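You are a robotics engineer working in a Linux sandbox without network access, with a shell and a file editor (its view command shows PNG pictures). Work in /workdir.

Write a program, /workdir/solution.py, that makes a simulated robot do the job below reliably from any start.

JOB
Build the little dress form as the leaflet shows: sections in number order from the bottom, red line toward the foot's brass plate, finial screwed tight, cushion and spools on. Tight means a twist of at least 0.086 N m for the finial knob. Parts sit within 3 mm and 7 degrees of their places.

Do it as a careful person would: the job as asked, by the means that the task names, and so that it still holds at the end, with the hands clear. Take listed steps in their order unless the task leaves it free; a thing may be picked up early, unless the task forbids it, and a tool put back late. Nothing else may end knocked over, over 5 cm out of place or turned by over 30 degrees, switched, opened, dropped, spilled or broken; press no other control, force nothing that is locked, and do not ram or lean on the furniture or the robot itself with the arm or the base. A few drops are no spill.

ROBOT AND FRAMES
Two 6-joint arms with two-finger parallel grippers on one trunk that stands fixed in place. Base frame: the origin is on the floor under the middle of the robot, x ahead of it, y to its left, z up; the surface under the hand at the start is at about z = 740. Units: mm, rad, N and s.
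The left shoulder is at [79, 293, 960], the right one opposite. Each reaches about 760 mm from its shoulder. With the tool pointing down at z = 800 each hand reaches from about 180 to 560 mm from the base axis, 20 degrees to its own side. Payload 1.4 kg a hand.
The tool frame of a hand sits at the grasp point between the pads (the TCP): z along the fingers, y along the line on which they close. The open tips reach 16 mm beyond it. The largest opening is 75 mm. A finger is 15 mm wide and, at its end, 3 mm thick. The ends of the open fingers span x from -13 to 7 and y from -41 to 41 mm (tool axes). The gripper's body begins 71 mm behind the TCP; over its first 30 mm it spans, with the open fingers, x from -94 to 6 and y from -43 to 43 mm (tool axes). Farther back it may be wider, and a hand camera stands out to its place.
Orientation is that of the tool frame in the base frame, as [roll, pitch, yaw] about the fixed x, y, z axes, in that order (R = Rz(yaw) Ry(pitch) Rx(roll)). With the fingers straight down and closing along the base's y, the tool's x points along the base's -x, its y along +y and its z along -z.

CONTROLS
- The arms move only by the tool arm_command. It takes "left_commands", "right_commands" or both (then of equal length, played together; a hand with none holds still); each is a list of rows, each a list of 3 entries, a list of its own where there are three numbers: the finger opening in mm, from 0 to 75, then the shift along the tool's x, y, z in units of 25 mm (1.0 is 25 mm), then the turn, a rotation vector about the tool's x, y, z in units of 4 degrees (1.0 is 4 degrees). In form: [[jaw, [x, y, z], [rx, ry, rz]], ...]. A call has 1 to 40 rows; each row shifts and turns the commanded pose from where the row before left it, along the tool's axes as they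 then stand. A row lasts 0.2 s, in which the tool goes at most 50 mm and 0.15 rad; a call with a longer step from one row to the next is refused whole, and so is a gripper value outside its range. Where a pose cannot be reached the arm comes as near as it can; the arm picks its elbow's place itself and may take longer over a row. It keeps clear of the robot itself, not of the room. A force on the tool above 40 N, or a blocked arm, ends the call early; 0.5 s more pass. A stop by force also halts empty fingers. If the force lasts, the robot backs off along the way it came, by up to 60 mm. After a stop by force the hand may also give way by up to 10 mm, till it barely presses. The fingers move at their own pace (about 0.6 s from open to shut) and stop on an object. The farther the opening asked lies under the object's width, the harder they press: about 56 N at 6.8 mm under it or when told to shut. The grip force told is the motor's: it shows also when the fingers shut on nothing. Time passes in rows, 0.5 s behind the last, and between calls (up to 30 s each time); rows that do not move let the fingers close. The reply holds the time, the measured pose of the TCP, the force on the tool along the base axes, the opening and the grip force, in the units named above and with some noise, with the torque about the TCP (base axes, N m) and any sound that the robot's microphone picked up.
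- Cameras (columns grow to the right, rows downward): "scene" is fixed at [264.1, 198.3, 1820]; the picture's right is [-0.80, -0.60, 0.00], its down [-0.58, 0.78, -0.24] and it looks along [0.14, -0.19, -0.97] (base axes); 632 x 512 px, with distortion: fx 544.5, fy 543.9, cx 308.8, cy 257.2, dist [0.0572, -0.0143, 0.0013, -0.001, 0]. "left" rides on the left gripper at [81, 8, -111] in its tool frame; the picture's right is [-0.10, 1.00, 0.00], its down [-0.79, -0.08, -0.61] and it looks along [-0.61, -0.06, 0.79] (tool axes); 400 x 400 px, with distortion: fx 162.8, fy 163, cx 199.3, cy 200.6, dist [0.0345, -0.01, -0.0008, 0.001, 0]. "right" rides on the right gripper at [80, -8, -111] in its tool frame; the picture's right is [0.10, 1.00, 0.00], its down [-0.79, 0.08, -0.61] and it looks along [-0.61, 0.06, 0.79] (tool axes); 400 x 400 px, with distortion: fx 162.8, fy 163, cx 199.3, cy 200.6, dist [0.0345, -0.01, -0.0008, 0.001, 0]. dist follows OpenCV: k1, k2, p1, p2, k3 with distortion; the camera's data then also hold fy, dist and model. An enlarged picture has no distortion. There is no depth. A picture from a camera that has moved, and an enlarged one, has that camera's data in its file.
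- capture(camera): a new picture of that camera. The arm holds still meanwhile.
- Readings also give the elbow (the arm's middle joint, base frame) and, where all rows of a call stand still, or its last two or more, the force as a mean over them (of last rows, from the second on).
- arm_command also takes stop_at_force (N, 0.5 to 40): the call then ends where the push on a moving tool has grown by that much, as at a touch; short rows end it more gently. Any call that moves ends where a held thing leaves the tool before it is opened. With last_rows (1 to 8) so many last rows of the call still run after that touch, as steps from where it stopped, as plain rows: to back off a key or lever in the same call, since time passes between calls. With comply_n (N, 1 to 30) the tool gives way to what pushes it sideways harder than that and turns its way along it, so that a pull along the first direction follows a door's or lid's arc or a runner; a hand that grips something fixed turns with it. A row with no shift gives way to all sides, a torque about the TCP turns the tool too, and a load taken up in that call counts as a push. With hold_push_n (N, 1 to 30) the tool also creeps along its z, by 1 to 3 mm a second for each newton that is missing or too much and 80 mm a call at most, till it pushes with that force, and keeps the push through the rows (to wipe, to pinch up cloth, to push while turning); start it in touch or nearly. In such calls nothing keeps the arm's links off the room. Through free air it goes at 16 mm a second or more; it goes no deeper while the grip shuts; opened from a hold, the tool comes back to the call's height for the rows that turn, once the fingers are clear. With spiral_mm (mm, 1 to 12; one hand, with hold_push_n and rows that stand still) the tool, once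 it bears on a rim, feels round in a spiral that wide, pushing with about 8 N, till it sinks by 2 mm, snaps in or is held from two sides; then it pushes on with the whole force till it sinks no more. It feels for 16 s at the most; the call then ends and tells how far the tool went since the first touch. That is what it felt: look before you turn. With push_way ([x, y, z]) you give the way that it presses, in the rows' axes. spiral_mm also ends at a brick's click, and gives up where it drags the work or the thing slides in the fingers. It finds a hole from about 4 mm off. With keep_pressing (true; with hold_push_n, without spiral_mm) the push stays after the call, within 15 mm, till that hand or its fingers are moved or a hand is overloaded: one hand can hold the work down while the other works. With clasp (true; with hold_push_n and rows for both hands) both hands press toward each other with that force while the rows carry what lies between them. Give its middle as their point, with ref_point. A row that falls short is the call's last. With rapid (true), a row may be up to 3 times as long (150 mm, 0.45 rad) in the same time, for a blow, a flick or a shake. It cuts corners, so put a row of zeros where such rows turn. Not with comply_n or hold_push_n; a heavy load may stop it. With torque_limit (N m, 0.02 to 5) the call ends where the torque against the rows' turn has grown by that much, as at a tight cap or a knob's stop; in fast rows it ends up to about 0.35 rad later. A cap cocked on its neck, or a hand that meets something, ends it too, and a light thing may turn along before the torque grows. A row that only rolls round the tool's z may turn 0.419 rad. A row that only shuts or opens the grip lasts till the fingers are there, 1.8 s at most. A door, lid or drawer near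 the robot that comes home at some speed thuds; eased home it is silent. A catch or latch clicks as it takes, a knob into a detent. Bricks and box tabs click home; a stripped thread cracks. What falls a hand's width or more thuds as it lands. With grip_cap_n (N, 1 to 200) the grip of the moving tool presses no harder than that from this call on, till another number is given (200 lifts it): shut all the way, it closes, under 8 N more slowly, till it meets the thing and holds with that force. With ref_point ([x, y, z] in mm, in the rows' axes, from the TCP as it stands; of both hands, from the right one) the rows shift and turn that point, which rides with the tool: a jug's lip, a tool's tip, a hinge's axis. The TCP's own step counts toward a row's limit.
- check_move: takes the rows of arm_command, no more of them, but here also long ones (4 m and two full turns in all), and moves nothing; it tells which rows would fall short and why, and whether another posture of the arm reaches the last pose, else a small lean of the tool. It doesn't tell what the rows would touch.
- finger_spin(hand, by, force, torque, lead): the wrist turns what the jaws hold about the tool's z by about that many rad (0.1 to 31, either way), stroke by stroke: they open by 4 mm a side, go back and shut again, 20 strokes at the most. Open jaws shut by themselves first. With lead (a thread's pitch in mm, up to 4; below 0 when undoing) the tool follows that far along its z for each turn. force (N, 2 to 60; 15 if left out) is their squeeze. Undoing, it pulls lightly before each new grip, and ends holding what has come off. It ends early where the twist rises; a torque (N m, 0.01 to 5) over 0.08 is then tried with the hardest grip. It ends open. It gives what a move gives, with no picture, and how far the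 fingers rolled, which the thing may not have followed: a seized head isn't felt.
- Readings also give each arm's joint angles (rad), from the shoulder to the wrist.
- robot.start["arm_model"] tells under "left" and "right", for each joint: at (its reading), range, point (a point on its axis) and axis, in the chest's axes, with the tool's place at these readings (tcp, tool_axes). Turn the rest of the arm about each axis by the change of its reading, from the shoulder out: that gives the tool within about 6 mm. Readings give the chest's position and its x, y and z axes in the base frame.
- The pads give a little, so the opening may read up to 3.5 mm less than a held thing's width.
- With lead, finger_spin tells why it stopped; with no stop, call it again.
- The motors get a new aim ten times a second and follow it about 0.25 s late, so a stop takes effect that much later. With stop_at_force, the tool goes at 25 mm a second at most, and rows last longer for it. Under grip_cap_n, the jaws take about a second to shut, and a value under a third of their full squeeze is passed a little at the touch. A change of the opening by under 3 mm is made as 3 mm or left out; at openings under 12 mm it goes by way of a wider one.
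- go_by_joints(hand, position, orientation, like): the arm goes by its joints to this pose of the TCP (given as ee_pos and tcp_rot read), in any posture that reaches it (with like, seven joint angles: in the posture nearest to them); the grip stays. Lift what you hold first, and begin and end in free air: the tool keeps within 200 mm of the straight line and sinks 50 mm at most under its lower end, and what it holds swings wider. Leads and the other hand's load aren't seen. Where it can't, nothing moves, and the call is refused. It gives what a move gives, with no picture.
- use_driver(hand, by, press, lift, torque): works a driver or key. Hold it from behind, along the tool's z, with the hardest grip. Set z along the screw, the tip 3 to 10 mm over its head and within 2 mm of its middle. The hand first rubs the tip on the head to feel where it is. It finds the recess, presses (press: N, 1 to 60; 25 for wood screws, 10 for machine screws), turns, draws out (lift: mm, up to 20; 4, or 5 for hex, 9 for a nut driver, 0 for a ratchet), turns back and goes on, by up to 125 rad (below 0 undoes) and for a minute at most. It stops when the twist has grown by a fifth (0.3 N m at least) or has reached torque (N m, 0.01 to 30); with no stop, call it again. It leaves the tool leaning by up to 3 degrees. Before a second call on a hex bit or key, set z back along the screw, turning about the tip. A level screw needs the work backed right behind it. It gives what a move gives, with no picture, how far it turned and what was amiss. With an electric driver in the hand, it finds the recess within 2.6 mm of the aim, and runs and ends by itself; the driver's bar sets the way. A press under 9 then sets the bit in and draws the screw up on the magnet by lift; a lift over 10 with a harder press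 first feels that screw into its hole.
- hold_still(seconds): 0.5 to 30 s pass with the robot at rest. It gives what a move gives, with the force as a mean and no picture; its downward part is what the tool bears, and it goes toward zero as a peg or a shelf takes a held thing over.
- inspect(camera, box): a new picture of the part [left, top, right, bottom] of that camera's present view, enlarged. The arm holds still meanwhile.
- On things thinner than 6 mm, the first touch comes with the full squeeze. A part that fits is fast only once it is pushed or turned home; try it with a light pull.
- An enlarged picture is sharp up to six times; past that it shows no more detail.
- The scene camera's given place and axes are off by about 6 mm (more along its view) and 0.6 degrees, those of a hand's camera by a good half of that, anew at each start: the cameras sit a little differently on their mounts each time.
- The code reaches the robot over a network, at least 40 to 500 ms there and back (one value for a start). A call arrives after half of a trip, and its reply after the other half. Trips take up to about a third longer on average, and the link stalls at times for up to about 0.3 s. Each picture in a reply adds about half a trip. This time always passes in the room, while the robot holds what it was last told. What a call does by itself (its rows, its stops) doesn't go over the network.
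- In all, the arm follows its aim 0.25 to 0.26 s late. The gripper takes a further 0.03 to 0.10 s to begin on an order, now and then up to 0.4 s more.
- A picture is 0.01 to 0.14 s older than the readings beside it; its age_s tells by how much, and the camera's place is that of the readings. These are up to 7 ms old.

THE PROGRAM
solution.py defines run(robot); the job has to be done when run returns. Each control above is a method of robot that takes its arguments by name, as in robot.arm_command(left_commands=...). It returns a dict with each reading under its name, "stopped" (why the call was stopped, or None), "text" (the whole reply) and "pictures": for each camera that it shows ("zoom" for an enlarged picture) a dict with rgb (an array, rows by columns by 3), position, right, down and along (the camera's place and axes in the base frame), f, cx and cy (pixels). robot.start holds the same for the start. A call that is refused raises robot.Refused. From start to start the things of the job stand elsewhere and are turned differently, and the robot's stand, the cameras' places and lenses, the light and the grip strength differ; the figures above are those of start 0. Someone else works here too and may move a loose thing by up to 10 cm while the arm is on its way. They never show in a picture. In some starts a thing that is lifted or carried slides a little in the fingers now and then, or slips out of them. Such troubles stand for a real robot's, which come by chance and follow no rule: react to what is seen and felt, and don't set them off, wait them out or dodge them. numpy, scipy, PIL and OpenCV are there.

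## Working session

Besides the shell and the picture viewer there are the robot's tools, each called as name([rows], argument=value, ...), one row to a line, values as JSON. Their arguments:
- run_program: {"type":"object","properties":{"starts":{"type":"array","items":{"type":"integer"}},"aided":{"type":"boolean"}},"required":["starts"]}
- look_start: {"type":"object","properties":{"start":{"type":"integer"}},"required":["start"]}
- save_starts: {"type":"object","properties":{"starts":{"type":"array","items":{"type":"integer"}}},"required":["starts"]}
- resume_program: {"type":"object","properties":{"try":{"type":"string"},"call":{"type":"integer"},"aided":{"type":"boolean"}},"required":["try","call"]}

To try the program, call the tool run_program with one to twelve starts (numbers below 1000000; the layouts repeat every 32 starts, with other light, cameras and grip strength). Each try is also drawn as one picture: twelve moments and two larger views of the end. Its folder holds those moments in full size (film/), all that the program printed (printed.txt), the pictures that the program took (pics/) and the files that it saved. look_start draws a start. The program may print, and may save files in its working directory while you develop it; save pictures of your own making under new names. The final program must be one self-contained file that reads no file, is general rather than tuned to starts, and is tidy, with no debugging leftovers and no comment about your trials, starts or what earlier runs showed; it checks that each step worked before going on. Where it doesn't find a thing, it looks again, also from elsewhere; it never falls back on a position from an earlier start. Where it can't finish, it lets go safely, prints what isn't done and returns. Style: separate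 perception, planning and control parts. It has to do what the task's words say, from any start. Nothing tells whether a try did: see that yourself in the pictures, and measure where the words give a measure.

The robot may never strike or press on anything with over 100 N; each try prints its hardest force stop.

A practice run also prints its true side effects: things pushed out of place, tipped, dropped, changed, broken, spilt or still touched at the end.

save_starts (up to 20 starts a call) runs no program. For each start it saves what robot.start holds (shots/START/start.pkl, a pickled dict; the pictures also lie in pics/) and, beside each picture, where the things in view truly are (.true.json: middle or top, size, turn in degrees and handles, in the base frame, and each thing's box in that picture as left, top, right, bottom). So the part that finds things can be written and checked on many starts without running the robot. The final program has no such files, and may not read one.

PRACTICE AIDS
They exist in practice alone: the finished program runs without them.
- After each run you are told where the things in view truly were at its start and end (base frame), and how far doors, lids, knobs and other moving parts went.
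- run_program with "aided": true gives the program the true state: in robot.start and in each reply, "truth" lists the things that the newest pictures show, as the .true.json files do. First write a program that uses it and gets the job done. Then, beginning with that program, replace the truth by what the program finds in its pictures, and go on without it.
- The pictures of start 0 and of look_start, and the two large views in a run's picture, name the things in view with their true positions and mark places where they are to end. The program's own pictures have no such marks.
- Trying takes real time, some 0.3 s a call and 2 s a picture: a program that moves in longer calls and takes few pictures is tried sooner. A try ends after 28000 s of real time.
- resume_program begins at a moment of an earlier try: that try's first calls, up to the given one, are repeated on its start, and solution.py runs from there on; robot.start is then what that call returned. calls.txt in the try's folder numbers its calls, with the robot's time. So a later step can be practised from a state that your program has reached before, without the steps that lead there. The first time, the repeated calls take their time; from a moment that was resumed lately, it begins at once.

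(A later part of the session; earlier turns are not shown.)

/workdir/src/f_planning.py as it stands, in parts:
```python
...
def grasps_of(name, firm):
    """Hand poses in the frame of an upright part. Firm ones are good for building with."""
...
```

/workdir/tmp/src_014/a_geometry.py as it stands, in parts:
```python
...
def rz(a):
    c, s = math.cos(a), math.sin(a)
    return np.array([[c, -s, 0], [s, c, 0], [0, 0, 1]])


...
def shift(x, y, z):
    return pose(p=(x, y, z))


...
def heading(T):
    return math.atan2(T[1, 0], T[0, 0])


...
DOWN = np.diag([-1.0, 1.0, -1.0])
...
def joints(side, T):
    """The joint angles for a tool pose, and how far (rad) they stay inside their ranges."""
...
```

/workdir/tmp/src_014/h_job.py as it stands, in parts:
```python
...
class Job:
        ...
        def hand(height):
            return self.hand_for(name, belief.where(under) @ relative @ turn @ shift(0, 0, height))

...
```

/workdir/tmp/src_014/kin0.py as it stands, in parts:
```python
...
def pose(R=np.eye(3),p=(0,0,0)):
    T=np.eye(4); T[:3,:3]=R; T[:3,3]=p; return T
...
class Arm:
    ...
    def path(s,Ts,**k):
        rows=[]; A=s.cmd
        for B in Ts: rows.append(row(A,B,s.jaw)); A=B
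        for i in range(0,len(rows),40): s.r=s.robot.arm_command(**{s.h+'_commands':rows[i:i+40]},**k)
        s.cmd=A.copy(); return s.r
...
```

```bash
cd /workdir; cat src/g_control.py src/z_dev.py; cat tmp/build.py tmp/main_steps.py
```

```text
from f_planning import *

# ======================================================================================================
# Control
# ======================================================================================================

# How far each joint trails its command, by friction, once it has moved.
FRICTION = np.array([0.0045, 0.014, 0.007, 0.007, 0.0075, 0.0065])
# A swing of the joints that overcomes their friction and hardly shifts the tool.
SWING = np.array([0.005, 0.0135, -0.0105, 0.008, 0.008, 0.0065])
# What the command must add to the joints for the sag of an empty arm.
BIAS = np.array([0.0, -0.004, -0.001, -0.001, 0.0, 0.0])


class Setback(Exception):
    """A step did not work out as planned."""


class Arm:
    """Moves one arm along joint paths and keeps the belief up with its readings."""

    def __init__(self, robot, belief, side):
        self.robot, self.belief, self.side = robot, belief, side
        self.jaw, self.camera_offsets, self.bias, self.adrift = WIDEST, [], BIAS, True
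        self.aim = self.read_joints(robot.start)
        self.take(robot.start)

    def read_joints(self, reply):
        q = np.delete(reply[f"{self.side}_joint angles"], 2) - np.array([0, 0, 1, 1, 1, 0]) * math.pi / 2
        return q * [-1, 1, 1, 1, -1, -1] if self.side == "left" else q

    def take(self, reply):
        self.q, self.gap = self.read_joints(reply), reply[f"{self.side}_finger_gap"]
        self.force, self.stopped = np.array(reply[f"{self.side}_force"]), reply["stopped"]
        self.fresh = True
        if f"{self.side} hand out of reach" in reply["text"]:
            self.stopped = "a pose is out of reach"
        if self.stopped:
            self.aim, self.adrift = self.q + self.bias, True
        self.belief.read(self.side, self.q, self.aim - self.bias - self.q)

    def read_camera(self, camera):
        """A picture's camera pose is a finer reading than the joints', but for a fixed offset."""
        T = camera @ inv(MOUNT[self.side])
        if self.fresh:
            self.camera_offsets.append(T[:3, 3] - forward(self.side, self.q)[:3, 3])
        T[:3, 3] -= np.mean(self.camera_offsets, 0)
        self.q, self.fresh = joints(self.side, T)[0], False
        self.belief.read(self.side, self.q, self.aim - self.bias - self.q)

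    def jump(self, q):
        """Goes by joints through free air; afterwards the robot's command is known exactly."""
        T, self.aim, self.adrift = forward(self.side, q), q, False
        self.take(self.robot.go_by_joints(hand=self.side, position=T[:3, 3].tolist(),
                                          orientation=Rotation.from_matrix(T[:3, :3]).as_euler("xyz").tolist()))

    def play(self, aims, **options):
        """Plays one row for each aim."""
        for first in range(0, len(aims), 40):
            poses = [forward(self.side, q) for q in [self.aim, *aims[first:first + 40]]]
            steps = [twist(inv(A) @ B) for A, B in zip(poses, poses[1:])]
            rows = [[float(self.jaw), (step[:3] / 25).tolist(), (step[3:] / math.radians(4)).tolist()]
                    for step in steps]
            self.aim = aims[first:first + 40][-1]
            self.take(self.robot.arm_command(**{f"{self.side}_commands": rows}, **options))
            if self.stopped:
                raise Setback(self.stopped)

    def paced(self, path, speed):
        """Aims that follow a chain of joint postures, easing in and out, at up to a speed in mm/s."""
        fine = np.vstack([np.linspace(a, b, 12, endpoint=False) for a, b in zip([self.aim, *path], path)] + [path[-1]])
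        poses = [forward(self.side, q) for q in fine]
        steps = np.array([twist(inv(A) @ B) for A, B in zip(poses, poses[1:])])
        lengths = np.maximum(norm(steps[:, :3], axis=1), 330 * norm(steps[:, 3:], axis=1))
        way = np.concatenate([[0], np.cumsum(lengths + 1e-6)])
        count = int(way[-1] / (0.2 * speed)) + 2
        pace = np.minimum(np.minimum(np.arange(count), np.arange(count)[::-1]) / 2 + 0.5, 1)
        marks = np.cumsum(pace) / pace.sum() * way[-1]
        return list(np.column_stack([np.interp(marks, way, angles) for angles in fine.T]))

    def follow(self, path, speed=200.0):
        self.play(self.paced(path, speed))

    def line(self, T):
        """Joint readings along the straight way to a true tool pose."""
        now = self.belief.hand(self.side)
        count = int(norm(T[:3, 3] - now[:3, 3]) / 15) + 1
        path = [self.belief.readings_for(self.side, blend(now, T, (k + 1) / count)) for k in range(count)]
        if path[-1][1] < 0:
            raise Setback("a pose is out of reach")
        return np.array([q for q, _ in path])

    def glide(self, T, speed=60.0):
        """Takes the tool straight to a true pose, leading the joints by their friction."""
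        path = self.line(T)
        lead = np.clip((path[-1] - self.q) / 0.004, -1, 1) * FRICTION
        self.play(self.paced(path + self.bias + lead, speed))

    def miss(self, T, point=(0, 0, 0)):
        """How far a point that rides on the tool is from where a tool pose would have it."""
        return carry(T, point) - carry(self.belief.hand(self.side), point)

    def ease(self, T, speed=60.0):
        """Goes straight to a pose and swings out there, which leaves the joints free of their friction."""
        path = self.line(T)
        centre = path[-1] + self.bias
        swings = [centre + size * (-1) ** k * SWING for k, size in enumerate(np.linspace(1.9, 0.5, 8)) for _ in range(2)]
        approach = self.paced(path + self.bias, speed) if norm(self.miss(T)) > 4 else []
        self.play(approach + swings + [centre])
        self.bias = self.bias + 0.5 * np.clip(path[-1] - self.q, -0.03, 0.03)

    def settle(self, T, across, along, tries=3):
        """Eases to a pose till it is met sideways and in height."""
        for _ in range(tries):
            self.ease(T)
            miss = self.miss(T)
            note("settle", miss)
            if norm(miss[:2]) < across and abs(miss[2]) < along:
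                break

    def circle(self, T, radius):
        """Runs a level spiral out from a pose and back in."""
        radii = radius * np.concatenate([np.linspace(0.5, 1, 4), np.ones(7), np.linspace(0.9, 0, 9)])
        self.play([self.belief.readings_for(self.side, shift(r * math.cos(0.9 * k), r * math.sin(0.9 * k), 0) @ T)[0]
                   + self.bias for k, r in enumerate(radii)])

    def grip(self, jaw, force=200):
        self.jaw = jaw
        self.play([self.aim] * 3, grip_cap_n=force)
from h_job import *
import os, pickle, time, traceback, glob
np.set_printoptions(precision=1, suppress=True, linewidth=200)
class Dev:
    """recording wrapper (development only)"""
    def __init__(s, robot):
        s.robot = robot; s.start = robot.start; s.Refused = robot.Refused; s.log = []; s.n = 0; s.pic = 0; s.truth = {}; s.t = 0
        s.keep(robot.start, 'start', {})
        s.resumed = robot.start.get('time', 1) > 0.5
        if s.resumed: s.start = pickle.load(open('/workdir/shots/0/start.pkl', 'rb'))
    def keep(s, r, name, k):
        if 'time' in r: s.t = r['time']
        if r.get('truth'):
            sp = 0
            for t in r['truth']:
                key = t['name']
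                if 'spool' in key: key += str(sp); sp += 1
                s.truth[key] = t
            s.last_truth = r['truth']
        r = dict(r)
        if r.get('pictures'): r['pictures'] = {c: {**p, 'rgb': None} for c, p in r['pictures'].items()}
        s.log.append((name, k, r))
    def __getattr__(s, name):
        if name.startswith('__'): raise AttributeError(name)
        def call(**k):
            r = getattr(s.robot, name)(**k); s.n += 1
            if r.get('pictures'): s.pic += 1
            s.keep(r, name, k)
            if r.get('stopped'): note('STOPPED', name, r['stopped'])
            if 'sound' in r.get('text', '').lower() or 'heard' in r.get('text', '').lower(): note('TEXT', r['text'][:900])
            return r
        return call
DEV = {}
def _fmt(w):
    if isinstance(w, Sighting): return 'q=%.2f n=%.0f px=%.2f' % (w.quality, w.support, w.pixel)
    if isinstance(w, float): return '%.2f' % w
    if isinstance(w, list) and w and isinstance(w[0], tuple): return ' | '.join('%s %.2f r%.2f' % (f[1], f[0], f[3]) for f in w[:4])
    return str(w)
def _note(*words):
    r = DEV['robot']
    extra = ''
    if words[0] in ('measure', 'fingers'): extra = ' chi=%.0f' % getattr(DEV['job'].belief, 'surprise', -1)
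    print('[c%d p%d t%.0f]' % (r.n, r.pic, r.t), *[_fmt(w) for w in words], extra, file=DEV['out'], flush=True)
    sg = [w for w in words if isinstance(w, Sighting)] + [w[0][2] for w in words if isinstance(w, list) and w and isinstance(w[0], tuple)]
    if sg and hasattr(sg[0], 'outline'):
        o = sg[0].outline; e = o.errors(sg[0].pose)[0]
        DEV.setdefault('marks', []).append((r.pic, words[0], str(words[1])[:12], o.view.project(carry(sg[0].pose, o.points)).astype(np.float16), e.astype(np.float16), o.strength.astype(np.float16)))
def _install():
    import sys
    for m in list(sys.modules.values()):
        if getattr(m, '__file__', '') and '/workdir/src/' in (m.__file__ or '') and hasattr(m, 'note'): m.note = _note
    globals()['note'] = _note
TRUE = {'iron foot': 'foot', 'pin cushion ring': 'cushion', 'turned pole': 'pole', 'hem board': 'hem board', 'hem section': 'section 1', 'hip section': 'section 2', 'seat section': 'section 3', 'belly section': 'section 4', 'waist section': 'section 5', 'rib section': 'section 6', 'bust section': 'section 7', 'shoulder section': 'shoulder', 'neck piece': 'neck', 'finial knob': 'finial'}
def compare(job, truth):
    sp = ['blue spool', 'yellow spool']; rows = []
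    for t in truth:
        n = TRUE.get(t['name']) or (sp.pop(0) if 'spool' in t['name'] else None)
        if n is None: continue
        if n not in job.belief.poses: note('MISSING', n, t['centre']); continue
        V = SHAPES[n].vertices; T = job.belief.where(n); c = carry(T, (V.min(0) + V.max(0)) / 2)
        dy = 0 if n in ROUND else np.degrees(wrap(heading(T) - np.radians(t['yaw'])))
        if n == 'pole': dy = (dy + 45) % 90 - 45
        rows.append((n, c, c - t['centre'], dy))
    if len(rows) > 3:
        A = np.vstack([[[1, 0, -c[1]], [0, 1, c[0]]] for n, c, d, y in rows]); b = np.concatenate([d[:2] for n, c, d, y in rows]); w = np.ones(len(b))
        for _ in range(10): x = np.linalg.lstsq(A * w[:, None], b * w, rcond=None)[0]; w = 1 / np.sqrt(1 + (b - A @ x) ** 2)
        res = (b - A @ x).reshape(-1, 2)
        note('COMPARE gauge', x * [1, 1, 1e3], 'worst %.1f mm' % abs(res).max(), 'yaw %.1f' % max(abs(r[3]) for r in rows), [(r[0], e.round(1).tolist(), round(r[3], 1)) for r, e in zip(rows, res) if abs(e).max() > 1.5 or abs(r[3]) > 3].__repr__())
def run(robot):
    r = Dev(robot); DEV.update(robot=r, out=open(os.environ.get('DEVLOG', 'log.txt'), 'w')); _install(); t0 = time.process_time()
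    try:
        job = DEV['job'] = Job(r)
        dev_main(job, r)
    except Exception:
        print(traceback.format_exc().strip().splitlines()[-1]); note('CRASH', traceback.format_exc())
    finally:
        note('cpu', time.process_time() - t0)
        if not os.environ.get('DEVLOG'): pickle.dump(r.log, open('log.pkl', 'wb'))
        pickle.dump(DEV.get('marks', []), open(os.environ.get('DEVLOG', 'log.txt')[:-4] + '_marks.pkl', 'wb'))
def attach(job, r):
    for o in [job, *job.arms.values(), *job.eyes.values()]: o.robot = r
def save(job, r, tag, index):
    attach(job, None); recs = {s: e.records for s, e in job.eyes.items()}
    for e in job.eyes.values(): e.records = []
    try:
        state = dict(index=index, belief=job.belief.__dict__, arms={s: a.__dict__.copy() for s, a in job.arms.items()}, eyes={s: dict(felts=e.felts, wide=View(e.wide.image[:1, :1], e.wide.focal, e.wide.centre, e.wide.lens).__dict__) for s, e in job.eyes.items()},
                     planner={k: v for k, v in job.planner.__dict__.items() if k != 'belief'}, job={k: v for k, v in job.__dict__.items() if k not in ('belief', 'arms', 'eyes', 'planner', 'robot')})
        for a in state['arms'].values(): a.pop('belief'); a.pop('robot')
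        pickle.dump(state, open('ck_%04d_%s.pkl' % (r.n, tag.replace(' ', '')), 'wb'))
    finally:
        attach(job, r)
        for s, e in job.eyes.items(): e.records = recs[s]
def restore(job, f):
    st = pickle.load(open(f, 'rb')); job.belief.__dict__.update(st['belief']); job.__dict__.update(st['job'])
    for s in SIDES: job.arms[s].__dict__.update(st['arms'][s]); job.eyes[s].__dict__.update(st['eyes'][s]); w = st['eyes'][s]['wide']; job.eyes[s].wide = View(np.zeros((400, 400, 3), np.float32), w['focal'], w['centre'], w['lens'])
    job.planner = Planner.__new__(Planner); job.planner.__dict__.update(st['planner']); job.planner.belief = job.belief
    return st['index']
def run_steps(job, r, steps):
    first = 0
    if r.resumed:
        f = open('/workdir/tmp/resume.txt').read().strip(); first = restore(job, f); r.n = int(f.split('ck_')[1][:4]); note('RESUMED', f)
    for i, (tag, fn) in enumerate(steps(job)):
        if i < first: continue
        note('=====', tag); fn()
        if tag == 'survey' and r.truth: compare(job, list(r.truth.values()))
        save(job, r, tag, i + 1)
import sys,glob,re
# usage: build.py [dev_main_file]  (no argument: final program)
files=sorted(f for f in glob.glob('/workdir/src/[a-y]_*.py'))
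dev=sys.argv[1:] 
parts=[]
for f in files+(['/workdir/src/z_dev.py']+dev if dev else []):
    s=re.sub(r'^from [a-z]_\w+ import \*\n','',open(f).read(),flags=re.M).strip('\n')
    parts.append(s)
s='\n\n\n'.join(parts)+'\n'
if not dev:
    s=s.replace('def note(*words):\n    pass\n\n\n','')
    s=re.sub(r'^ *note\(.*\n','',s,flags=re.M)
open('/workdir/solution.py','w').write(s)
compile(s,'solution.py','exec'); print(len(s.splitlines()),'lines')
def steps(job):
    yield 'survey', job.survey
    yield 'search', job.search
    yield 'foot', job.place_foot
    yield 'layout', job.lay_out
    for n in ORDER[1:-1]: yield n, functools.partial(job.add, n)
def dev_main(job, r):
    run_steps(job, r, steps)
```

```bash
cd /workdir; cat src/h_job.py
```

```text
from g_control import *

# ======================================================================================================
# The job
# ======================================================================================================

# Lookouts of the left arm, mirrored for the right: bearing and distance from the shoulder, height, turn, tilt.
LOOKOUTS = [(0.0, 310, 1000, 0.0, 0.05), (0.35, 400, 980, -0.9, 0.25), (0.0, 450, 1000, 0.0, 0.3),
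            (-0.25, 470, 940, 1.1, 0.35), (-0.6, 480, 990, 0.45, 0.42), (-0.8, 340, 980, -0.6, 0.1),
            (-0.8, 400, 950, -0.75, 0.4)]
PARKED = (0.6, 230, 1000, 0.0, 0.2)
IN_HAND, ON_FORM = np.array([1.2, 0.7, 1.2, 0.03, 0.04, 0.02]), np.array([0.7, 0.7, 0.3, 0.006, 0.006, 0.01])
SQUEEZE = 16.0


def support_of(name):
    return "foot" if name in ORDER[1:5] else ORDER[ORDER.index(name) - 1]


class Job:
    def __init__(self, robot):
        self.belief = Belief()
        self.arms = {side: Arm(robot, self.belief, side) for side in SIDES}
        self.eyes = {side: Eye(robot, self.belief, arm) for side, arm in self.arms.items()}
        self.busy, self.built, self.failed = None, [], collections.defaultdict(list)

    # Getting about

    def load(self, side):
        return next((name for name, holder in self.belief.holder.items() if holder == side), None)

    def travel(self, side, q):
        """Takes an arm through the room to a posture, after parking the other."""
        if self.busy not in (None, side):
            self.park()
        self.busy, arm, name = side, self.arms[side], self.load(side)
        route = self.planner.room().route(side, arm.q, q, max(arm.gap, arm.jaw), name and (name, self.belief.poses[name]))
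        if route is None:
            raise Setback("there is no free way")
        arm.bias = BIAS
        route[-1] = q + BIAS + np.sign(q - [arm.q, *route][-2]) * FRICTION
        arm.follow(route, 140 if name else 200)
        if arm.adrift:
            arm.jump(q)

    def park(self):
        if self.busy:
            self.travel(self.busy, posture(self.busy, *PARKED))
            self.busy = None

    def hover(self, side, T, *heights):
        """Travels to the first of some heights above a tool pose that is in reach."""
        for height in heights:
            q, margin = self.belief.readings_for(side, shift(0, 0, height) @ T)
            if margin > 0.03:
                return self.travel(side, q)
        raise Setback("a pose is out of reach")

    # Finding the parts

    def survey(self):
        for side, arm in self.arms.items():
            arm.jump(posture(side, *PARKED))
        for side, arm in self.arms.items():
            for number, lookout in enumerate(LOOKOUTS):
                arm.follow([posture(side, *lookout)])
                if number < 2:
                    self.eyes[side].check_fingers()
                self.eyes[side].sweep()
            arm.follow([posture(side, *PARKED)])
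        self.planner = Planner(self.belief, *chart_table(self.eyes.values(), self.belief))

    def search(self):
        """Goes round the lookouts till no part is missing."""
        for eye in self.eyes.values():
            eye.tried.clear()
        for side in sorted(SIDES, key=lambda side: side != self.busy):
            for lookout in LOOKOUTS:
                if len(self.belief.poses) == len(SHAPES):
                    return
                try:
                    self.travel(side, posture(side, *lookout))
                except Setback:
                    continue
                self.eyes[side].sweep(self.built)

    # Handling

    def pick(self, move):
        name, side, grasp = move.name, move.side, move.grasp
        arm, eye, belief = self.arms[side], self.eyes[side], self.belief
        arm.jaw = grasp.opening
        self.hover(side, belief.where(name) @ grasp.hand, HOVER + 15, HOVER)
        if not eye.confirm(name, on_table(1.5, 0.04)):
            belief.forget(name)
            eye.sweep(self.built)
            raise Setback(f"the {name} isn't where it was")
        eye.sweep([name, *self.built])
        T = belief.where(name) @ grasp.hand
        if self.planner.room(name).reaches(side, T, grasp.opening, HOVER) < 1.5:
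            raise Setback(f"there is no room to take the {name}")
        arm.settle(shift(0, 0, 22) @ T, 2.0, 2.0, 2)
        arm.glide(T)
        belief.loosen(name, on_table(0.7, 0.015))
        if not eye.look(name)[0]:
            raise Setback(f"the {name} isn't between the fingers")
        T = belief.where(name) @ grasp.hand
        note("at", arm.miss(T))
        if norm(arm.miss(T) / [2.5, 2.5, 1.6]) > 1:
            arm.settle(T, 2.0, 1.2, 2)
        held = inv(belief.hand(side)) @ belief.where(name)
        held[1, 3] = inv(grasp.hand)[1, 3]
        arm.grip(0, 200 if name == "foot" else SQUEEZE)
        note("gripped", name, "gap", arm.gap, "width", grasp.width, "force", arm.force, "moved", arm.miss(T))
        if not grasp.width - 4.5 < arm.gap < grasp.width + 3 or arm.gap < 1.5:
            raise Setback(f"the fingers didn't close on the {name}")
        belief.put(name, held, IN_HAND, side)
        arm.glide(shift(0, 0, 22 + (name == "foot") * 8) @ T)
        self.check_load(side)
        note("lifted", name, "gap", arm.gap, "force", arm.force, "slid", twist(inv(held) @ belief.poses[name]) * [1, 1, 1, 57, 57, 57])

    def check_load(self, side, on_felt=True):
        name = self.load(side)
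        if self.arms[side].gap < 1.5 or not self.eyes[side].confirm(name, IN_HAND, on_felt):
            raise Setback(f"the {name} isn't in the hand as it should be")

    def hand_for(self, name, target):
        """The tool pose that gives a held part a pose; a round part keeps its present turn."""
        if name in ROUND:
            target = target @ pose(rz(heading(inv(target) @ self.belief.where(name))))
        return target @ inv(self.belief.poses[name])

    def release(self, side, T, spread, rise):
        """Lets go of the load, which is then at about the pose T, and lifts the hand off it."""
        arm, name = self.arms[side], self.load(side)
        arm.grip(min(arm.gap + 14, WIDEST))
        self.belief.put(name, T, spread)
        arm.glide(shift(0, 0, rise) @ self.belief.hand(side))

    def set_down(self, side, target):
        arm, belief, name = self.arms[side], self.belief, self.load(side)
        self.hover(side, target @ inv(belief.poses[name]), 25, 15)
        self.eyes[side].sweep(self.built)
        self.check_load(side)
        T = self.hand_for(name, target)
        if self.planner.room().reaches(side, T, arm.gap + 12, 15) < 1.5:
            raise Setback(f"there is no room to put the {name} down")
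        arm.settle(shift(0, 0, 10) @ T, 4.0, 2.0, 3)
        for depth in (1.5, 3.5, 6.0):
            arm.glide(shift(0, 0, -depth) @ T, 30)
            if arm.miss(T)[2] > -1.0:
                break
        note("down", arm.miss(T), arm.force)
        now = belief.where(name)
        self.release(side, standing(*now[:2, 3], heading(now)), on_table(1, 0.02), HOVER)
        if not self.eyes[side].confirm(name, on_table(2, 0.04)):
            belief.forget(name)
            raise Setback(f"the {name} isn't where it was put")

    # Building

    def seat_of(self, name):
        """The pose in which a part sits on the one under it; of alike ones, that nearest to its present turn."""
        under = support_of(name)
        seat = self.belief.where(under) @ inv(PLACES[under][0]) @ PLACES[name][0]
        step = 1e-3 if name in ROUND else math.pi / 2 if name == "pole" else math.tau
        if under in ("pole", "neck"):
            seat = seat @ pose(rz(math.pi / 2 * round(heading(inv(seat) @ self.belief.where("foot")) / (math.pi / 2))))
        return seat @ pose(rz(step * round(heading(inv(seat) @ self.belief.where(name)) / step)))

    def offset(self, name):
        """The twist from a part's seat to where it is."""
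        return twist(inv(self.seat_of(name)) @ self.belief.where(name))

    def over_seat(self, name, height):
        """The tool pose that holds a part at a height over its seat."""
        return self.seat_of(name) @ shift(0, 0, height) @ inv(self.belief.poses[name])

    def watch(self, side, name):
        """Measures a part and the one under it in one picture; tells whether each showed."""
        eye, under = self.eyes[side], support_of(name)
        self.belief.loosen(name, IN_HAND / 3)
        self.belief.loosen(under, ON_FORM / 2)
        places = [self.belief.where(name), self.seat_of(name)]
        points = [carry(T, SHAPES[name].vertices) for T in places]
        if under != "foot":
            points.append(carry(self.belief.where(under), SHAPES[under].vertices[SHAPES[under].vertices[:, 2] > SHAPES[under].height - 48]))
        view = eye.zoom(np.vstack(points), 25 if under == "foot" else 8)
        return [eye.measure(view, part, False, 0.4) for part in (name, under)]

    def align(self, side, name, height):
        """Brings a held part to a height right over its seat."""
        for _ in range(4):
            self.arms[side].ease(self.over_seat(name, height))
            seen = self.watch(side, name)
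            offset = self.offset(name)
            note("align", seen, offset * [1, 1, 1, 57, 57, 57])
            if not all(seen):
                raise Setback(f"the {name} and its seat don't both show")
            if norm(offset[:2]) < 1.1:
                break

    def lower(self, side, name):
        """Lowers a part onto its seat in short steps, circling where it sticks; gives the height that is left."""
        arm, entry, radius = self.arms[side], PLACES[name][1], 3.0
        aim = entry - 4
        arm.glide(self.over_seat(name, aim), 25)
        while radius < 6.5:
            height = self.offset(name)[2]
            note("down", aim, self.offset(name)[:3], "force", arm.force)
            if height < 0.8:
                break
            if height > max(aim + 2.0, 0.8) and (height > 2.5 or aim < 0):
                aim = max(height - 4.5, -3)
                arm.circle(self.over_seat(name, aim), radius)
                note("CIRCLE", radius)
                radius += 1
            else:
                aim = max(height - (5 if height > entry - 6 else 9), -2)
                arm.glide(self.over_seat(name, aim), 25)
        return self.offset(name)[2]

    def seated(self, name):
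        offset = self.offset(name)
        return norm(offset[:2]) < 2.5 and abs(offset[2]) < 2.0 and norm(offset[3:]) < 0.09

    def fit(self, move):
        name, side = move.name, move.side
        arm, belief, entry = self.arms[side], self.belief, PLACES[name][1]
        self.hover(side, move.target @ inv(belief.poses[name]), entry + 26, entry + 18, entry + 12)
        self.check_load(side, False)
        belief.loosen(support_of(name), ON_FORM * 2)
        if not all(self.watch(side, name)):
            raise Setback(f"the seat for the {name} isn't where it was")
        for _ in range(3):
            self.align(side, name, entry + 6)
            self.lower(side, name)
            self.watch(side, name)
            note("seated", self.offset(name) * [1, 1, 1, 57, 57, 57])
            if self.offset(name)[2] < entry - 4:
                break
            arm.glide(self.over_seat(name, entry + 8), 25)
        else:
            raise Setback(f"the {name} won't go on")
        self.release(side, self.seat_of(name), ON_FORM * 2, 28)
        seen = self.watch(side, name)
        note("left", seen, self.offset(name) * [1, 1, 1, 57, 57, 57])
        if not (seen[0] and self.seated(name)):
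            raise Setback(f"the {name} doesn't sit right")

    def stage(self, name):
        """Moves a part to a spot on the table from which it is easily taken."""
        move = self.planner.plan(name, False, shunned=self.failed[name])
        if move is None:
            raise Setback(f"no hand can take the {name}")
        self.pick(move)
        self.set_down(move.side, move.target)

    def place_foot(self):
        for name in ORDER[1:]:
            if self.planner.in_the_way(name):
                self.stage(name)
        move = self.planner.plan("foot", True)
        self.pick(move)
        self.set_down(move.side, move.target)
        self.planner.site = self.belief.where("foot").copy()
        self.built.append("foot")

    def lay_out(self):
        for name in sorted(ORDER[1:], key=lambda name: self.belief.where(name)[0, 3]):
            for _ in range(3):
                if self.planner.plan(name, True, ORDER[1:ORDER.index(name)]):
                    break
                self.stage(name)

    def add(self, name):
        move = self.planner.plan(name, True)
        self.pick(move)
        self.fit(move)
        self.built.append(name)

    def work(self):
        self.survey()


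def run(robot):
    Job(robot).work()
```

View /workdir/start0/pics/000_scene.png

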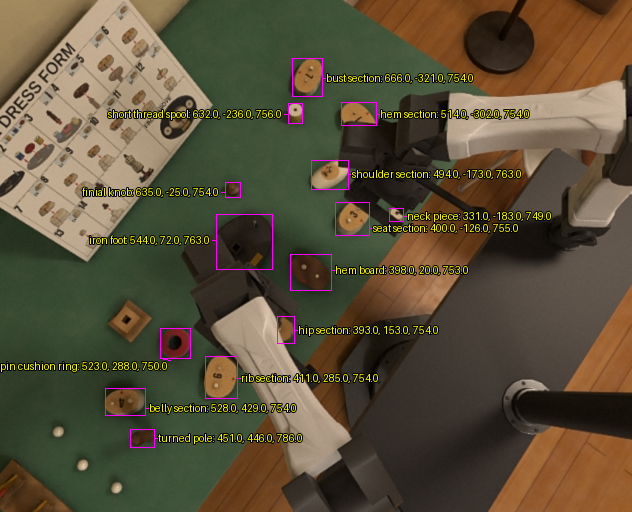

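```bash
cd /workdir; cat runs/014_start0/log.txt | grep -v "measure\|identify" | cut -c1-170 | sed -n 1,140p; ls runs/014_start0 | head -50
```

```text
[c0 p0 t0] ===== survey 
[c4 p1 t5] fingers left q=0.93 n=125 px=0.26 True  chi=3
[c20 p16 t14] fingers left q=0.96 n=113 px=0.26 True  chi=0
[c52 p41 t44] fingers right q=0.99 n=117 px=0.26 True  chi=1
[c58 p46 t49] fingers right q=0.98 n=115 px=0.26 True  chi=1
[c70 p52 t68] COMPARE gauge [3.  1.6 7.2] worst 0.9 mm yaw 0.8 [] 
[c70 p52 t68] ===== foot 
[c70 p52 t68] plan hem board False right 6.73 
[c73 p53 t81] settle [2.5 2.  3.2] [ 1.2 -3.6 -7.3  2.8  1.8 -1.5] 
[c74 p53 t85] settle [-0.4 -1.   0.5] [ 1.4 -4.6 -6.5  4.9  1.6 -1.3] 
[c75 p53 t87] at [ 1.5 -2.7 -1.9] 
[c76 p53 t91] settle [ 1.3 -0.4  0.3] [-0.4 -3.6 -8.6  6.1  2.1  0.9] 
[c77 p53 t92] gripped hem board gap 54.90 width 56.00 force [ 0.2 -0.5  0.6] moved [ 0.6 -0.1  0.3] 
[c79 p54 t94] lifted hem board gap 54.90 force [-0.3  0.4 -1.8] True slid [ 0.9 -0.1  0.2 -0.   0.   0.2] 
[c81 p54 t106] settle [0.5 1.7 0.6] [-1.1 -5.9 -4.8  2.  -0.1 -1.2] 
[c82 p54 t108] down [-0.9  2.4 -0.7] [ 0.   0.3 -0.4] 
[c85 p55 t112] plan section 3 False right 6.46 
[c88 p56 t124] settle [-1.9 -1.5 -2. ] [-0.5 -5.4 -1.1  1.1 -0.8 -0.5] 
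[c89 p56 t128] settle [ 1.7 -1.2 -0. ] [-1.7 -4.4 -2.8  0.7 -1.1 -0.9] 
[c90 p56 t132] settle [-0.3  1.4 -0.6] [-1.5 -2.  -5.8  2.7 -2.4 -1.6] 
[c91 p56 t134] at [-1.6  0.6  1.1] 
[c92 p56 t138] settle [-0.2 -3.4  0.4] [-3.1 -4.4 -0.8  1.1 -3.1 -0.2] 
[c93 p56 t142] settle [0.6 0.5 0.2] [-3.7 -3.6 -4.1  3.7 -3.3 -1.4] 
[c94 p56 t144] gripped section 3 gap 52.10 width 53.88 force [-0.9  0.9 -0.3] moved [0.3 0.6 0.2] 
[c96 p57 t145] lifted section 3 gap 52.00 force [-0.1 -0.4 -0.6] True slid [-0.6  0.1 -0.1 -0.2  0.1  0.1] 
[c99 p57 t162] settle [-0.9  0.3 -0.2] [-4.3 -4.4 -0.5  1.2 -0.6 -1.3] 
[c100 p57 t164] down [-0.4  2.2 -0.4] [0.  0.5 2.2] 
[c103 p58 t167] plan foot True left 1.61 
[c108 p59 t181] settle [ 1.9 -0.6  2.9] [ 0.1 -5.6 -1.4 -1.7  0.6  1. ] 
[c109 p59 t185] settle [-0.1  0.2 -0.1] [ 0.1 -4.7 -3.5  1.1  0.  -0.1] 
[c110 p59 t186] at [ 1.9 -0.4 -1.6] 
[c111 p59 t191] settle [-3.   2.2 -4.3] [ 0.8 -3.1  3.2  0.1  0.9  0.9] 
[c112 p59 t195] settle [ 1.6 -0.6  0.7] [ 1.2 -1.  -2.8  2.   1.   0.7] 
[c113 p59 t199] settle [ 0.4 -2.   0.1] [ 0.2  0.6 -5.6  1.6  0.2  0.3] 
[c114 p59 t201] gripped foot gap 19.90 width 20.00 force [-2.5  1.3  0.5] moved [ 1.4 -1.6  1.4] 
[c116 p60 t202] lifted foot gap 19.90 force [ 0.9 -1.4 -8.1] True slid [-0.2  1.5  1.   0.3 -0.1  0.7] 
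[c118 p60 t211] settle [  0.7 -10.7   6.8] [ -7.   -5.3 -12.3  -6.2   6.   10.7] 
[c119 p60 t215] settle [-0.3 -9.7  6. ] [-12.5 -12.5 -14.8 -14.5  14.7  10.9] 
[c120 p60 t217] down [-0.2 -9.2 -3.8] [0.4 5.8 3. ] 
[c123 p61 t220] ===== layout 
[c123 p61 t220] plan neck True left 4.26 
[c123 p61 t220] plan section 5 True right 2.79 
[c123 p61 t220] plan section 3 True right 3.27 
[c123 p61 t220] plan section 2 True None inf 
[c123 p61 t220] plan section 2 False left 6.49 
[c126 p62 t237] settle [-6.8 10.4 -6.8] [-3.9 -6.5 -7.9 -5.5  4.9  1.3] 
[c127 p62 t241] settle [-2.7  2.8 -2. ] [-2.  -6.  -3.4 -4.4  1.7 -0.4] 
[c128 p62 t246] settle [-3.2  1.  -2.8] [-1.6 -2.2 -3.1  0.4  0.3 -1.4] 
[c129 p62 t247] at [-0.8 -0.2 -1.2] 
[c130 p62 t249] gripped section 2 gap 6.60 width 7.73 force [0.3 0.  1.7] moved [-0.  -0.6  0.5] 
[c132 p63 t250] lifted section 2 gap 6.60 force [-0.2  0.  -2.1] True slid [ 0.1  0.1  1.7  0.1  0.  -0.5] 
[c134 p63 t262] settle [ 2.6 -1.   2.6] [-1.1 -3.9 -4.  -3.7 -0.5 -1.3] 
[c135 p63 t266] settle [-0.8 -0.5 -0.9] [-1.5 -3.3 -3.7 -2.9 -1.  -0.7] 
[c136 p63 t267] down [-1.8  0.3 -1.9] [ 0.4  0.7 -0.1] 
[c139 p64 t271] plan section 2 True left 2.93 
[c139 p64 t271] plan blue spool True right 1.83 
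[c139 p64 t271] plan section 6 True left 2.96 
[c139 p64 t271] plan pole True left 1.34 
[c139 p64 t271] plan hem board True right 2.25 
[c139 p64 t271] plan shoulder True None inf 
[c139 p64 t271] plan shoulder False right 4.63 
[c144 p65 t288] settle [0.6 0.4 1.3] [-2.5 -3.9 -4.1  4.2  1.7 -0.9] 
[c145 p65 t289] at [ 0.2  1.1 -1.2] 
[c146 p65 t293] settle [-0.2  1.3 -0.1] [-1.6 -5.2 -0.1 -1.  -0.7 -1. ] 
[c147 p65 t295] gripped shoulder gap 4.80 width 5.80 force [0.8 0.3 0.2] moved [-0.1  0.8 -0.2] 
[c149 p66 t296] lifted shoulder gap 4.80 force [-0.6 -0.9 -0.9] True slid [-0.  -0.4  0.1  0.1  0.4  0. ] 
[c151 p66 t306] settle [-1.6  4.6 -2.1] [ 0.4 -4.   2.7 -4.2 -0.  -1. ] 
[c152 p66 t311] settle [-0.  -0.5 -0.3] [ 1.1 -2.9  1.4 -3.3  0.3 -0.5] 
[c153 p66 t313] down [ 1.  -1.2  0.3] [0.8 0.1 1.8] 
[c156 p67 t316] plan shoulder True right 3.93 
[c156 p67 t316] plan section 1 True None inf 
[c156 p67 t316] plan section 1 False right 4.75 
[c159 p68 t325] settle [-0.4  1.  -1.2] [ 0.7 -1.8  1.3 -3.6  0.9 -1.2] 
[c160 p68 t327] at [ 0.4 -0.3  0.9] 
[c161 p68 t328] gripped section 1 gap 57.00 width 57.88 force [0.1 0.5 3.7] moved [ 0.5 -0.3  1.8] 
[c163 p69 t330] lifted section 1 gap 57.00 force [-0.8  0.4 -1.8] True slid [-0.2 -0.   0.8 -0.2  0.2  0.2] 
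[c165 p69 t339] settle [ 2.  -4.7  2. ] [-2.  -2.  -2.8 -1.1  1.2  0.5] 
[c166 p69 t344] settle [-1.4  2.7 -0.2] [-1.6 -3.8  1.3 -2.5 -0.4 -0.4] 
[c167 p69 t346] down [1.  3.6 0.2] [ 1.2 -0.6  1.7] 
[c170 p70 t349] plan section 1 True right 3.87 
[c170 p70 t349] plan cushion True left 3.69 
[c170 p70 t349] plan section 4 True left 5.52 
[c170 p70 t349] plan yellow spool True right 2.30 
[c170 p70 t349] plan finial True right 3.46 
[c170 p70 t349] plan section 7 True None inf 
[c170 p70 t349] plan section 7 False right 7.39 
[c173 p71 t366] settle [0.5 3.5 1.9] [-0.6 -4.  -2.1  1.3 -1.5 -0.1] 
[c174 p71 t370] settle [0.8 0.8 2.2] [ 0.2 -4.7 -5.6  4.4 -2.3  0.8] 
[c175 p71 t374] settle [-0.3  0.4  0.2] [ 0.7 -6.6 -1.2  1.6 -3.  -0.6] 
[c176 p71 t376] at [-1.3 -2.6 -5.3] 
[c177 p71 t380] settle [0.8 1.1 0.5] [ 0.9 -4.  -8.4  7.  -2.8  0.4] 
[c178 p71 t382] gripped section 7 gap 6.60 width 7.73 force [-1.6  0.3  0.2] moved [ 0.1  0.6 -0.5] 
[c180 p72 t383] lifted section 7 gap 6.60 force [ 0.   0.1 -1.9] True slid [-0.1 -0.1 -0.5  0.   0.2 -1.1] 
[c182 p72 t391] settle [ 0.1  1.6 -1.2] [ 0.5 -3.7 -6.1  3.3 -4.3 -0.2] 
[c183 p72 t392] down [-0.   1.3 -2.2] [-0.1 -0.6  0.7] 
[c186 p73 t396] plan section 7 True right 3.57 
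[c186 p73 t396] ===== blue spool 
[c186 p73 t396] plan blue spool True right 1.83 
[c189 p74 t407] settle [-1.4 -2.9 -1.3] [-0.6 -4.4 -1.8  1.7 -4.1 -2.7] 
[c190 p74 t411] settle [-0.8 -0.2 -0.4] [-1.4 -4.8 -0.4  1.6 -4.5 -0.8] 
[c191 p74 t413] at [-0.4  1.  -0.2] 
[c192 p74 t414] gripped blue spool gap 27.80 width 28.85 force [-0.3  0.2  2.5] moved [-0.1  0.6  0.1] 
[c194 p75 t416] lifted blue spool gap 27.80 force [-0.6 -0.1 -0.1] True slid [ 0.3  0.2  0.4 -0.  -0.  -0. ] 
[c196 p76 t420] hover [True, True] 
[c198 p77 t425] align [True, True] [ 0.4  1.1 -1.1] [ 0.   0.2 -0. ] 
[c200 p78 t430] align [True, True] [0.6 1.2 2.4] [ 0.1 -0.2 -0. ] 
[c202 p79 t434] align [True, True] [-0.8 -0.7 -0.7] [-0.   0.1  0. ] 
[c204 p80 t438] align [True, True] [-1.  -0.1  2.6] [-0.1 -0.   0. ] 
[c206 p81 t443] align [True, True] [-0.3  0.4 -1.2] [ 0.1 -0.1 -0. ] 
[c207 p81 t445] down 32.40 [  0.9   0.7 -31.9] force [ 0.  -0.5  0.8] 
[c208 p81 t446] down 16.20 [  1.1  -1.4 -17.7] force [-0.6  0.2  0.5] 
[c209 p81 t448] down -1.50 [ 0.6  0.5 -0. ] force [-0.7  0.   0.2] 
[c210 p81 t449] down -1.50 [ 0.2 -0.8 -0.2] force [-0.9 -1.7  2.2] 
[c211 p82 t449] seated [ 0.3 -0.4  0.2 -0.1 -0.2 -0.7] 
[c214 p83 t453] left [True, True] [ 0.2 -0.4  0.2  0.1 -0.2 -0.7] 
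[c214 p83 t453] ===== cushion 
[c214 p83 t453] plan cushion True left 3.68 
[c219 p84 t472] settle [-2.4 -1.3  0.1] [-2.6 -4.9  0.  -0.8 -0.6 -1.9] 
[c220 p84 t476] settle [ 0.8  3.2 -1. ] [-1.  -2.1 -4.7  2.  -2.8 -1.1] 
[c221 p84 t480] settle [0.4 1.6 1.6] [ 1.7 -3.7 -4.   1.7  0.1  1.2] 
[c222 p84 t481] at [-1.2 -0.6 -3.1] 
[c223 p84 t485] settle [-1.1 -1.8 -2.6] [ 0.2  0.5 -5.3  3.  -3.  -1.5] 
[c224 p84 t490] settle [ 1.9 -0.6  1.5] [-0.3  1.1 -9.5  4.8 -1.5 -2.3] 
[c225 p84 t494] settle [ 0.4  0.6 -0.3] [-0.2  1.3 -8.3  1.9 -1.7 -1.5] 
[c226 p84 t495] gripped cushion gap 56.40 width 57.80 force [-0.6 -0.2 -0.4] moved [ 0.9  0.2 -0.2] 
[c228 p85 t497] lifted cushion gap 56.40 force [ 1.9 -0.2 -1.5] True slid [ 0.8  0.2  0.3 -0.1  0.1  0. ] 
[c230 p86 t503] hover [True, True] 
[c232 p87 t508] align [True, True] [-0.6 -0.1  1. ] [ 0.2 -0.  -0.1] 
[c233 p87 t510] down 18.00 [ -1.1   0.8 -20.5] force [0.3 1.1 0.7] 
[c234 p87 t511] down 9.00 [ -1.3   0.8 -10.5] force [0.5 0.1 0.3] 
[c235 p87 t513] down -1.50 [-1.4  0.3  0.7] force [-0.1  0.4  2.5] 
[c236 p87 t514] down -1.50 [-1.   1.6 -0.5] force [-0.8  1.9  0.2] 
[c237 p88 t514] seated [ 0.9  0.7 -0.3  0.1 -0.2  0.3] 
[c240 p89 t518] left [True, True] [ 0.6  0.4 -0.5 -0.   0.2  0.3] 
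[c240 p89 t518] ===== yellow spool 
[c240 p89 t518] plan yellow spool True right 2.18 
[c245 p90 t534] settle [-0.3 -3.9 -5.3] [-0.1 -2.2  1.7 -2.5 -1.9 -0.5] 
[c246 p90 t538] settle [0.6 0.2 1. ] [-0.7 -1.8 -0.5 -1.5 -1.1  0.9] 
[c247 p90 t540] at [-0.5 -1.4 -3.4] 
[c248 p90 t544] settle [-0.1  0.9  2.3] [-0.5 -5.3  3.  -2.4 -1.8 -0.1] 
calls.txt
ck_0070_survey.pkl
ck_0123_foot.pkl
ck_0186_layout.pkl
ck_0214_bluespool.pkl
ck_0240_cushion.pkl
ck_0274_yellowspool.pkl
ck_0307_pole.pkl
ck_0331_hemboard.pkl
ck_0363_section1.pkl
ck_0392_section2.pkl
ck_0424_section3.pkl
ck_0450_section4.pkl
ck_0480_section5.pkl
ck_0509_section6.pkl
ck_0538_section7.pkl
film
film.png
log.pkl
log.txt
log_marks.pkl
pics
printed.txt
solution.py
```

```bash
cd /workdir; cat > tmp/orbit.py <<'E'
import sys; sys.path.insert(0,'/workdir/src')
from h_job import *
np.set_printoptions(precision=2,suppress=True,linewidth=200)
for site in [(345,0),(330,0),(330,50),(310,100)]:
  print('site',site)
  b=math.atan2(site[1]-300,site[0]-60)
  for g in grasps_of('finial',True):
    az=heading(g.hand@pose(DOWN))
    if abs(az)>1e-6: continue
    t=math.acos(-g.hand[2,2])
    ok=[]
    for a in np.arange(-2.2,2.21,0.05):
        m=min(joints('left',shift(*site,740+298+h)@pose(rz(b+a))@g.hand)[1] for h in (0,8))
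        if m>0.06: ok.append(a)
    print(' tilt %.2f'%t, ok and (round(ok[0],2),round(ok[-1],2),len(ok)))
site=(345,0); b=math.atan2(site[1]-300,site[0]-60)
for tt in (0.58,0.87,1.1):
  g=[g for g in grasps_of('finial',True) if abs(heading(g.hand@pose(DOWN)))<1e-6 and abs(math.acos(-g.hand[2,2])-tt)<0.01][0]
  print(tt)
  for a in np.arange(1.2,-1.21,-0.2):
    q,m=joints('left',shift(*site,740+302)@pose(rz(b+a))@g.hand); print('%.1f'%a,q,'%.2f'%m)
E
python3 tmp/orbit.py
```

```text
site (345, 0)
 tilt 0.10 []
 tilt 0.25 []
 tilt 0.38 (np.float64(-0.55), np.float64(0.55), 23)
 tilt 0.48 (np.float64(-0.85), np.float64(0.85), 35)
 tilt 0.58 (np.float64(-1.0), np.float64(1.0), 41)
 tilt 0.68 (np.float64(-1.05), np.float64(1.05), 43)
 tilt 0.76 (np.float64(-1.1), np.float64(1.1), 45)
 tilt 0.82 (np.float64(-1.15), np.float64(1.15), 47)
 tilt 0.87 (np.float64(-1.15), np.float64(1.15), 47)
 tilt 0.92 (np.float64(-1.15), np.float64(1.15), 47)
 tilt 0.97 (np.float64(-1.15), np.float64(1.15), 47)
 tilt 1.03 (np.float64(-1.15), np.float64(1.15), 47)
 tilt 1.10 (np.float64(-1.15), np.float64(1.15), 47)
site (330, 0)
 tilt 0.10 []
 tilt 0.25 []
 tilt 0.38 (np.float64(-0.6), np.float64(0.6), 25)
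 tilt 0.48 (np.float64(-0.9), np.float64(0.9), 37)
 tilt 0.58 (np.float64(-1.0), np.float64(1.0), 41)
 tilt 0.68 (np.float64(-1.1), np.float64(1.1), 45)
 tilt 0.76 (np.float64(-1.1), np.float64(1.1), 45)
 tilt 0.82 (np.float64(-1.15), np.float64(1.15), 47)
 tilt 0.87 (np.float64(-1.15), np.float64(1.15), 47)
 tilt 0.92 (np.float64(-1.15), np.float64(1.15), 47)
 tilt 0.97 (np.float64(-1.15), np.float64(1.15), 47)
 tilt 1.03 (np.float64(-1.15), np.float64(1.15), 47)
 tilt 1.10 (np.float64(-1.15), np.float64(1.15), 47)
site (330, 50)
 tilt 0.10 []
 tilt 0.25 []
 tilt 0.38 (np.float64(-0.8), np.float64(0.8), 33)
 tilt 0.48 (np.float64(-1.0), np.float64(1.0), 41)
 tilt 0.58 (np.float64(-1.05), np.float64(1.05), 43)
 tilt 0.68 (np.float64(-1.1), np.float64(1.1), 45)
 tilt 0.76 (np.float64(-1.15), np.float64(1.15), 47)
 tilt 0.82 (np.float64(-1.15), np.float64(1.15), 47)
 tilt 0.87 (np.float64(-1.15), np.float64(1.15), 47)
 tilt 0.92 (np.float64(-1.15), np.float64(1.15), 47)
 tilt 0.97 (np.float64(-1.15), np.float64(1.15), 47)
 tilt 1.03 (np.float64(-1.15), np.float64(1.15), 47)
 tilt 1.10 (np.float64(-1.15), np.float64(1.15), 47)
site (310, 100)
 tilt 0.10 []
 tilt 0.25 (np.float64(-0.5), np.float64(0.5), 21)
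 tilt 0.38 (np.float64(-0.95), np.float64(0.95), 39)
 tilt 0.48 (np.float64(-1.05), np.float64(1.05), 43)
 tilt 0.58 (np.float64(-1.1), np.float64(1.1), 45)
 tilt 0.68 (np.float64(-1.1), np.float64(1.1), 45)
 tilt 0.76 (np.float64(-1.15), np.float64(1.15), 47)
 tilt 0.82 (np.float64(-1.15), np.float64(1.15), 47)
 tilt 0.87 (np.float64(-1.15), np.float64(1.15), 47)
 tilt 0.92 (np.float64(-1.15), np.float64(1.15), 47)
 tilt 0.97 (np.float64(-1.15), np.float64(1.15), 47)
 tilt 1.03 (np.float64(-1.15), np.float64(1.15), 47)
 tilt 1.10 (np.float64(-1.1), np.float64(1.1), 45)
0.58
1.2 [-0.95  0.56 -0.79  0.08 -0.56 -1.3 ] -0.12
1.0 [-0.94  0.44 -0.59 -0.12 -0.52 -1.06] 0.08
0.8 [-0.93  0.34 -0.45 -0.28 -0.45 -0.83] 0.24
0.6 [-0.9   0.27 -0.34 -0.4  -0.36 -0.61] 0.36
0.4 [-0.88  0.23 -0.27 -0.48 -0.25 -0.4 ] 0.45
0.2 [-0.85  0.2  -0.23 -0.53 -0.13 -0.2 ] 0.50
0.0 [-0.81  0.19 -0.22 -0.55 -0.   -0.  ] 0.52
-0.2 [-0.78  0.2  -0.23 -0.53  0.13  0.2 ] 0.50
-0.4 [-0.75  0.23 -0.27 -0.48  0.25  0.4 ] 0.45
-0.6 [-0.72  0.27 -0.34 -0.4   0.36  0.61] 0.36
-0.8 [-0.69  0.34 -0.45 -0.28  0.45  0.83] 0.24
-1.0 [-0.68  0.44 -0.59 -0.12  0.52  1.06] 0.08
-1.2 [-0.67  0.56 -0.79  0.08  0.56  1.3 ] -0.12
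0.87
1.2 [-1.07  0.47 -0.54 -0.06 -0.86 -1.4 ] 0.02
1.0 [-1.06  0.29 -0.28 -0.37 -0.81 -1.09] 0.34
0.8 [-1.03  0.15 -0.08 -0.62 -0.71 -0.81] 0.59
0.6 [-0.99  0.05  0.06 -0.81 -0.57 -0.57] 0.77
0.4 [-0.94 -0.02  0.15 -0.92 -0.4  -0.36] 0.89
0.2 [-0.88 -0.06  0.2  -0.99 -0.2  -0.18] 0.95
0.0 [-0.81 -0.08  0.22 -1.01 -0.   -0.  ] 0.98
-0.2 [-0.74 -0.06  0.2  -0.99  0.2   0.18] 0.95
-0.4 [-0.68 -0.02  0.15 -0.92  0.4   0.36] 0.89
-0.6 [-0.63  0.05  0.06 -0.81  0.57  0.57] 0.77
-0.8 [-0.59  0.15 -0.08 -0.62  0.71  0.81] 0.59
-1.0 [-0.56  0.29 -0.28 -0.37  0.81  1.09] 0.34
-1.2 [-0.55  0.47 -0.54 -0.06  0.86  1.4 ] 0.02
1.1
1.2 [-1.15  0.44 -0.39 -0.11 -1.1  -1.5 ] 0.08
1.0 [-1.14  0.21 -0.06 -0.6  -1.05 -1.07] 0.49
0.8 [-1.11  0.04  0.18 -0.95 -0.92 -0.73] 0.62
0.6 [-1.06 -0.08  0.34 -1.18 -0.74 -0.48] 0.80
0.4 [-1.   -0.16  0.44 -1.3  -0.51 -0.29] 1.02
0.2 [-0.91 -0.22  0.5  -1.36 -0.26 -0.14] 0.98
0.0 [-0.81 -0.24  0.52 -1.38 -0.   -0.  ] 0.96
-0.2 [-0.71 -0.22  0.5  -1.36  0.26  0.14] 0.98
-0.4 [-0.63 -0.16  0.44 -1.3   0.51  0.29] 1.02
-0.6 [-0.56 -0.08  0.34 -1.18  0.74  0.48] 0.80
-0.8 [-0.51  0.04  0.18 -0.95  0.92  0.73] 0.62
-1.0 [-0.48  0.21 -0.06 -0.6   1.05  1.07] 0.49
-1.2 [-0.47  0.44 -0.39 -0.11  1.1   1.5 ] 0.08
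```

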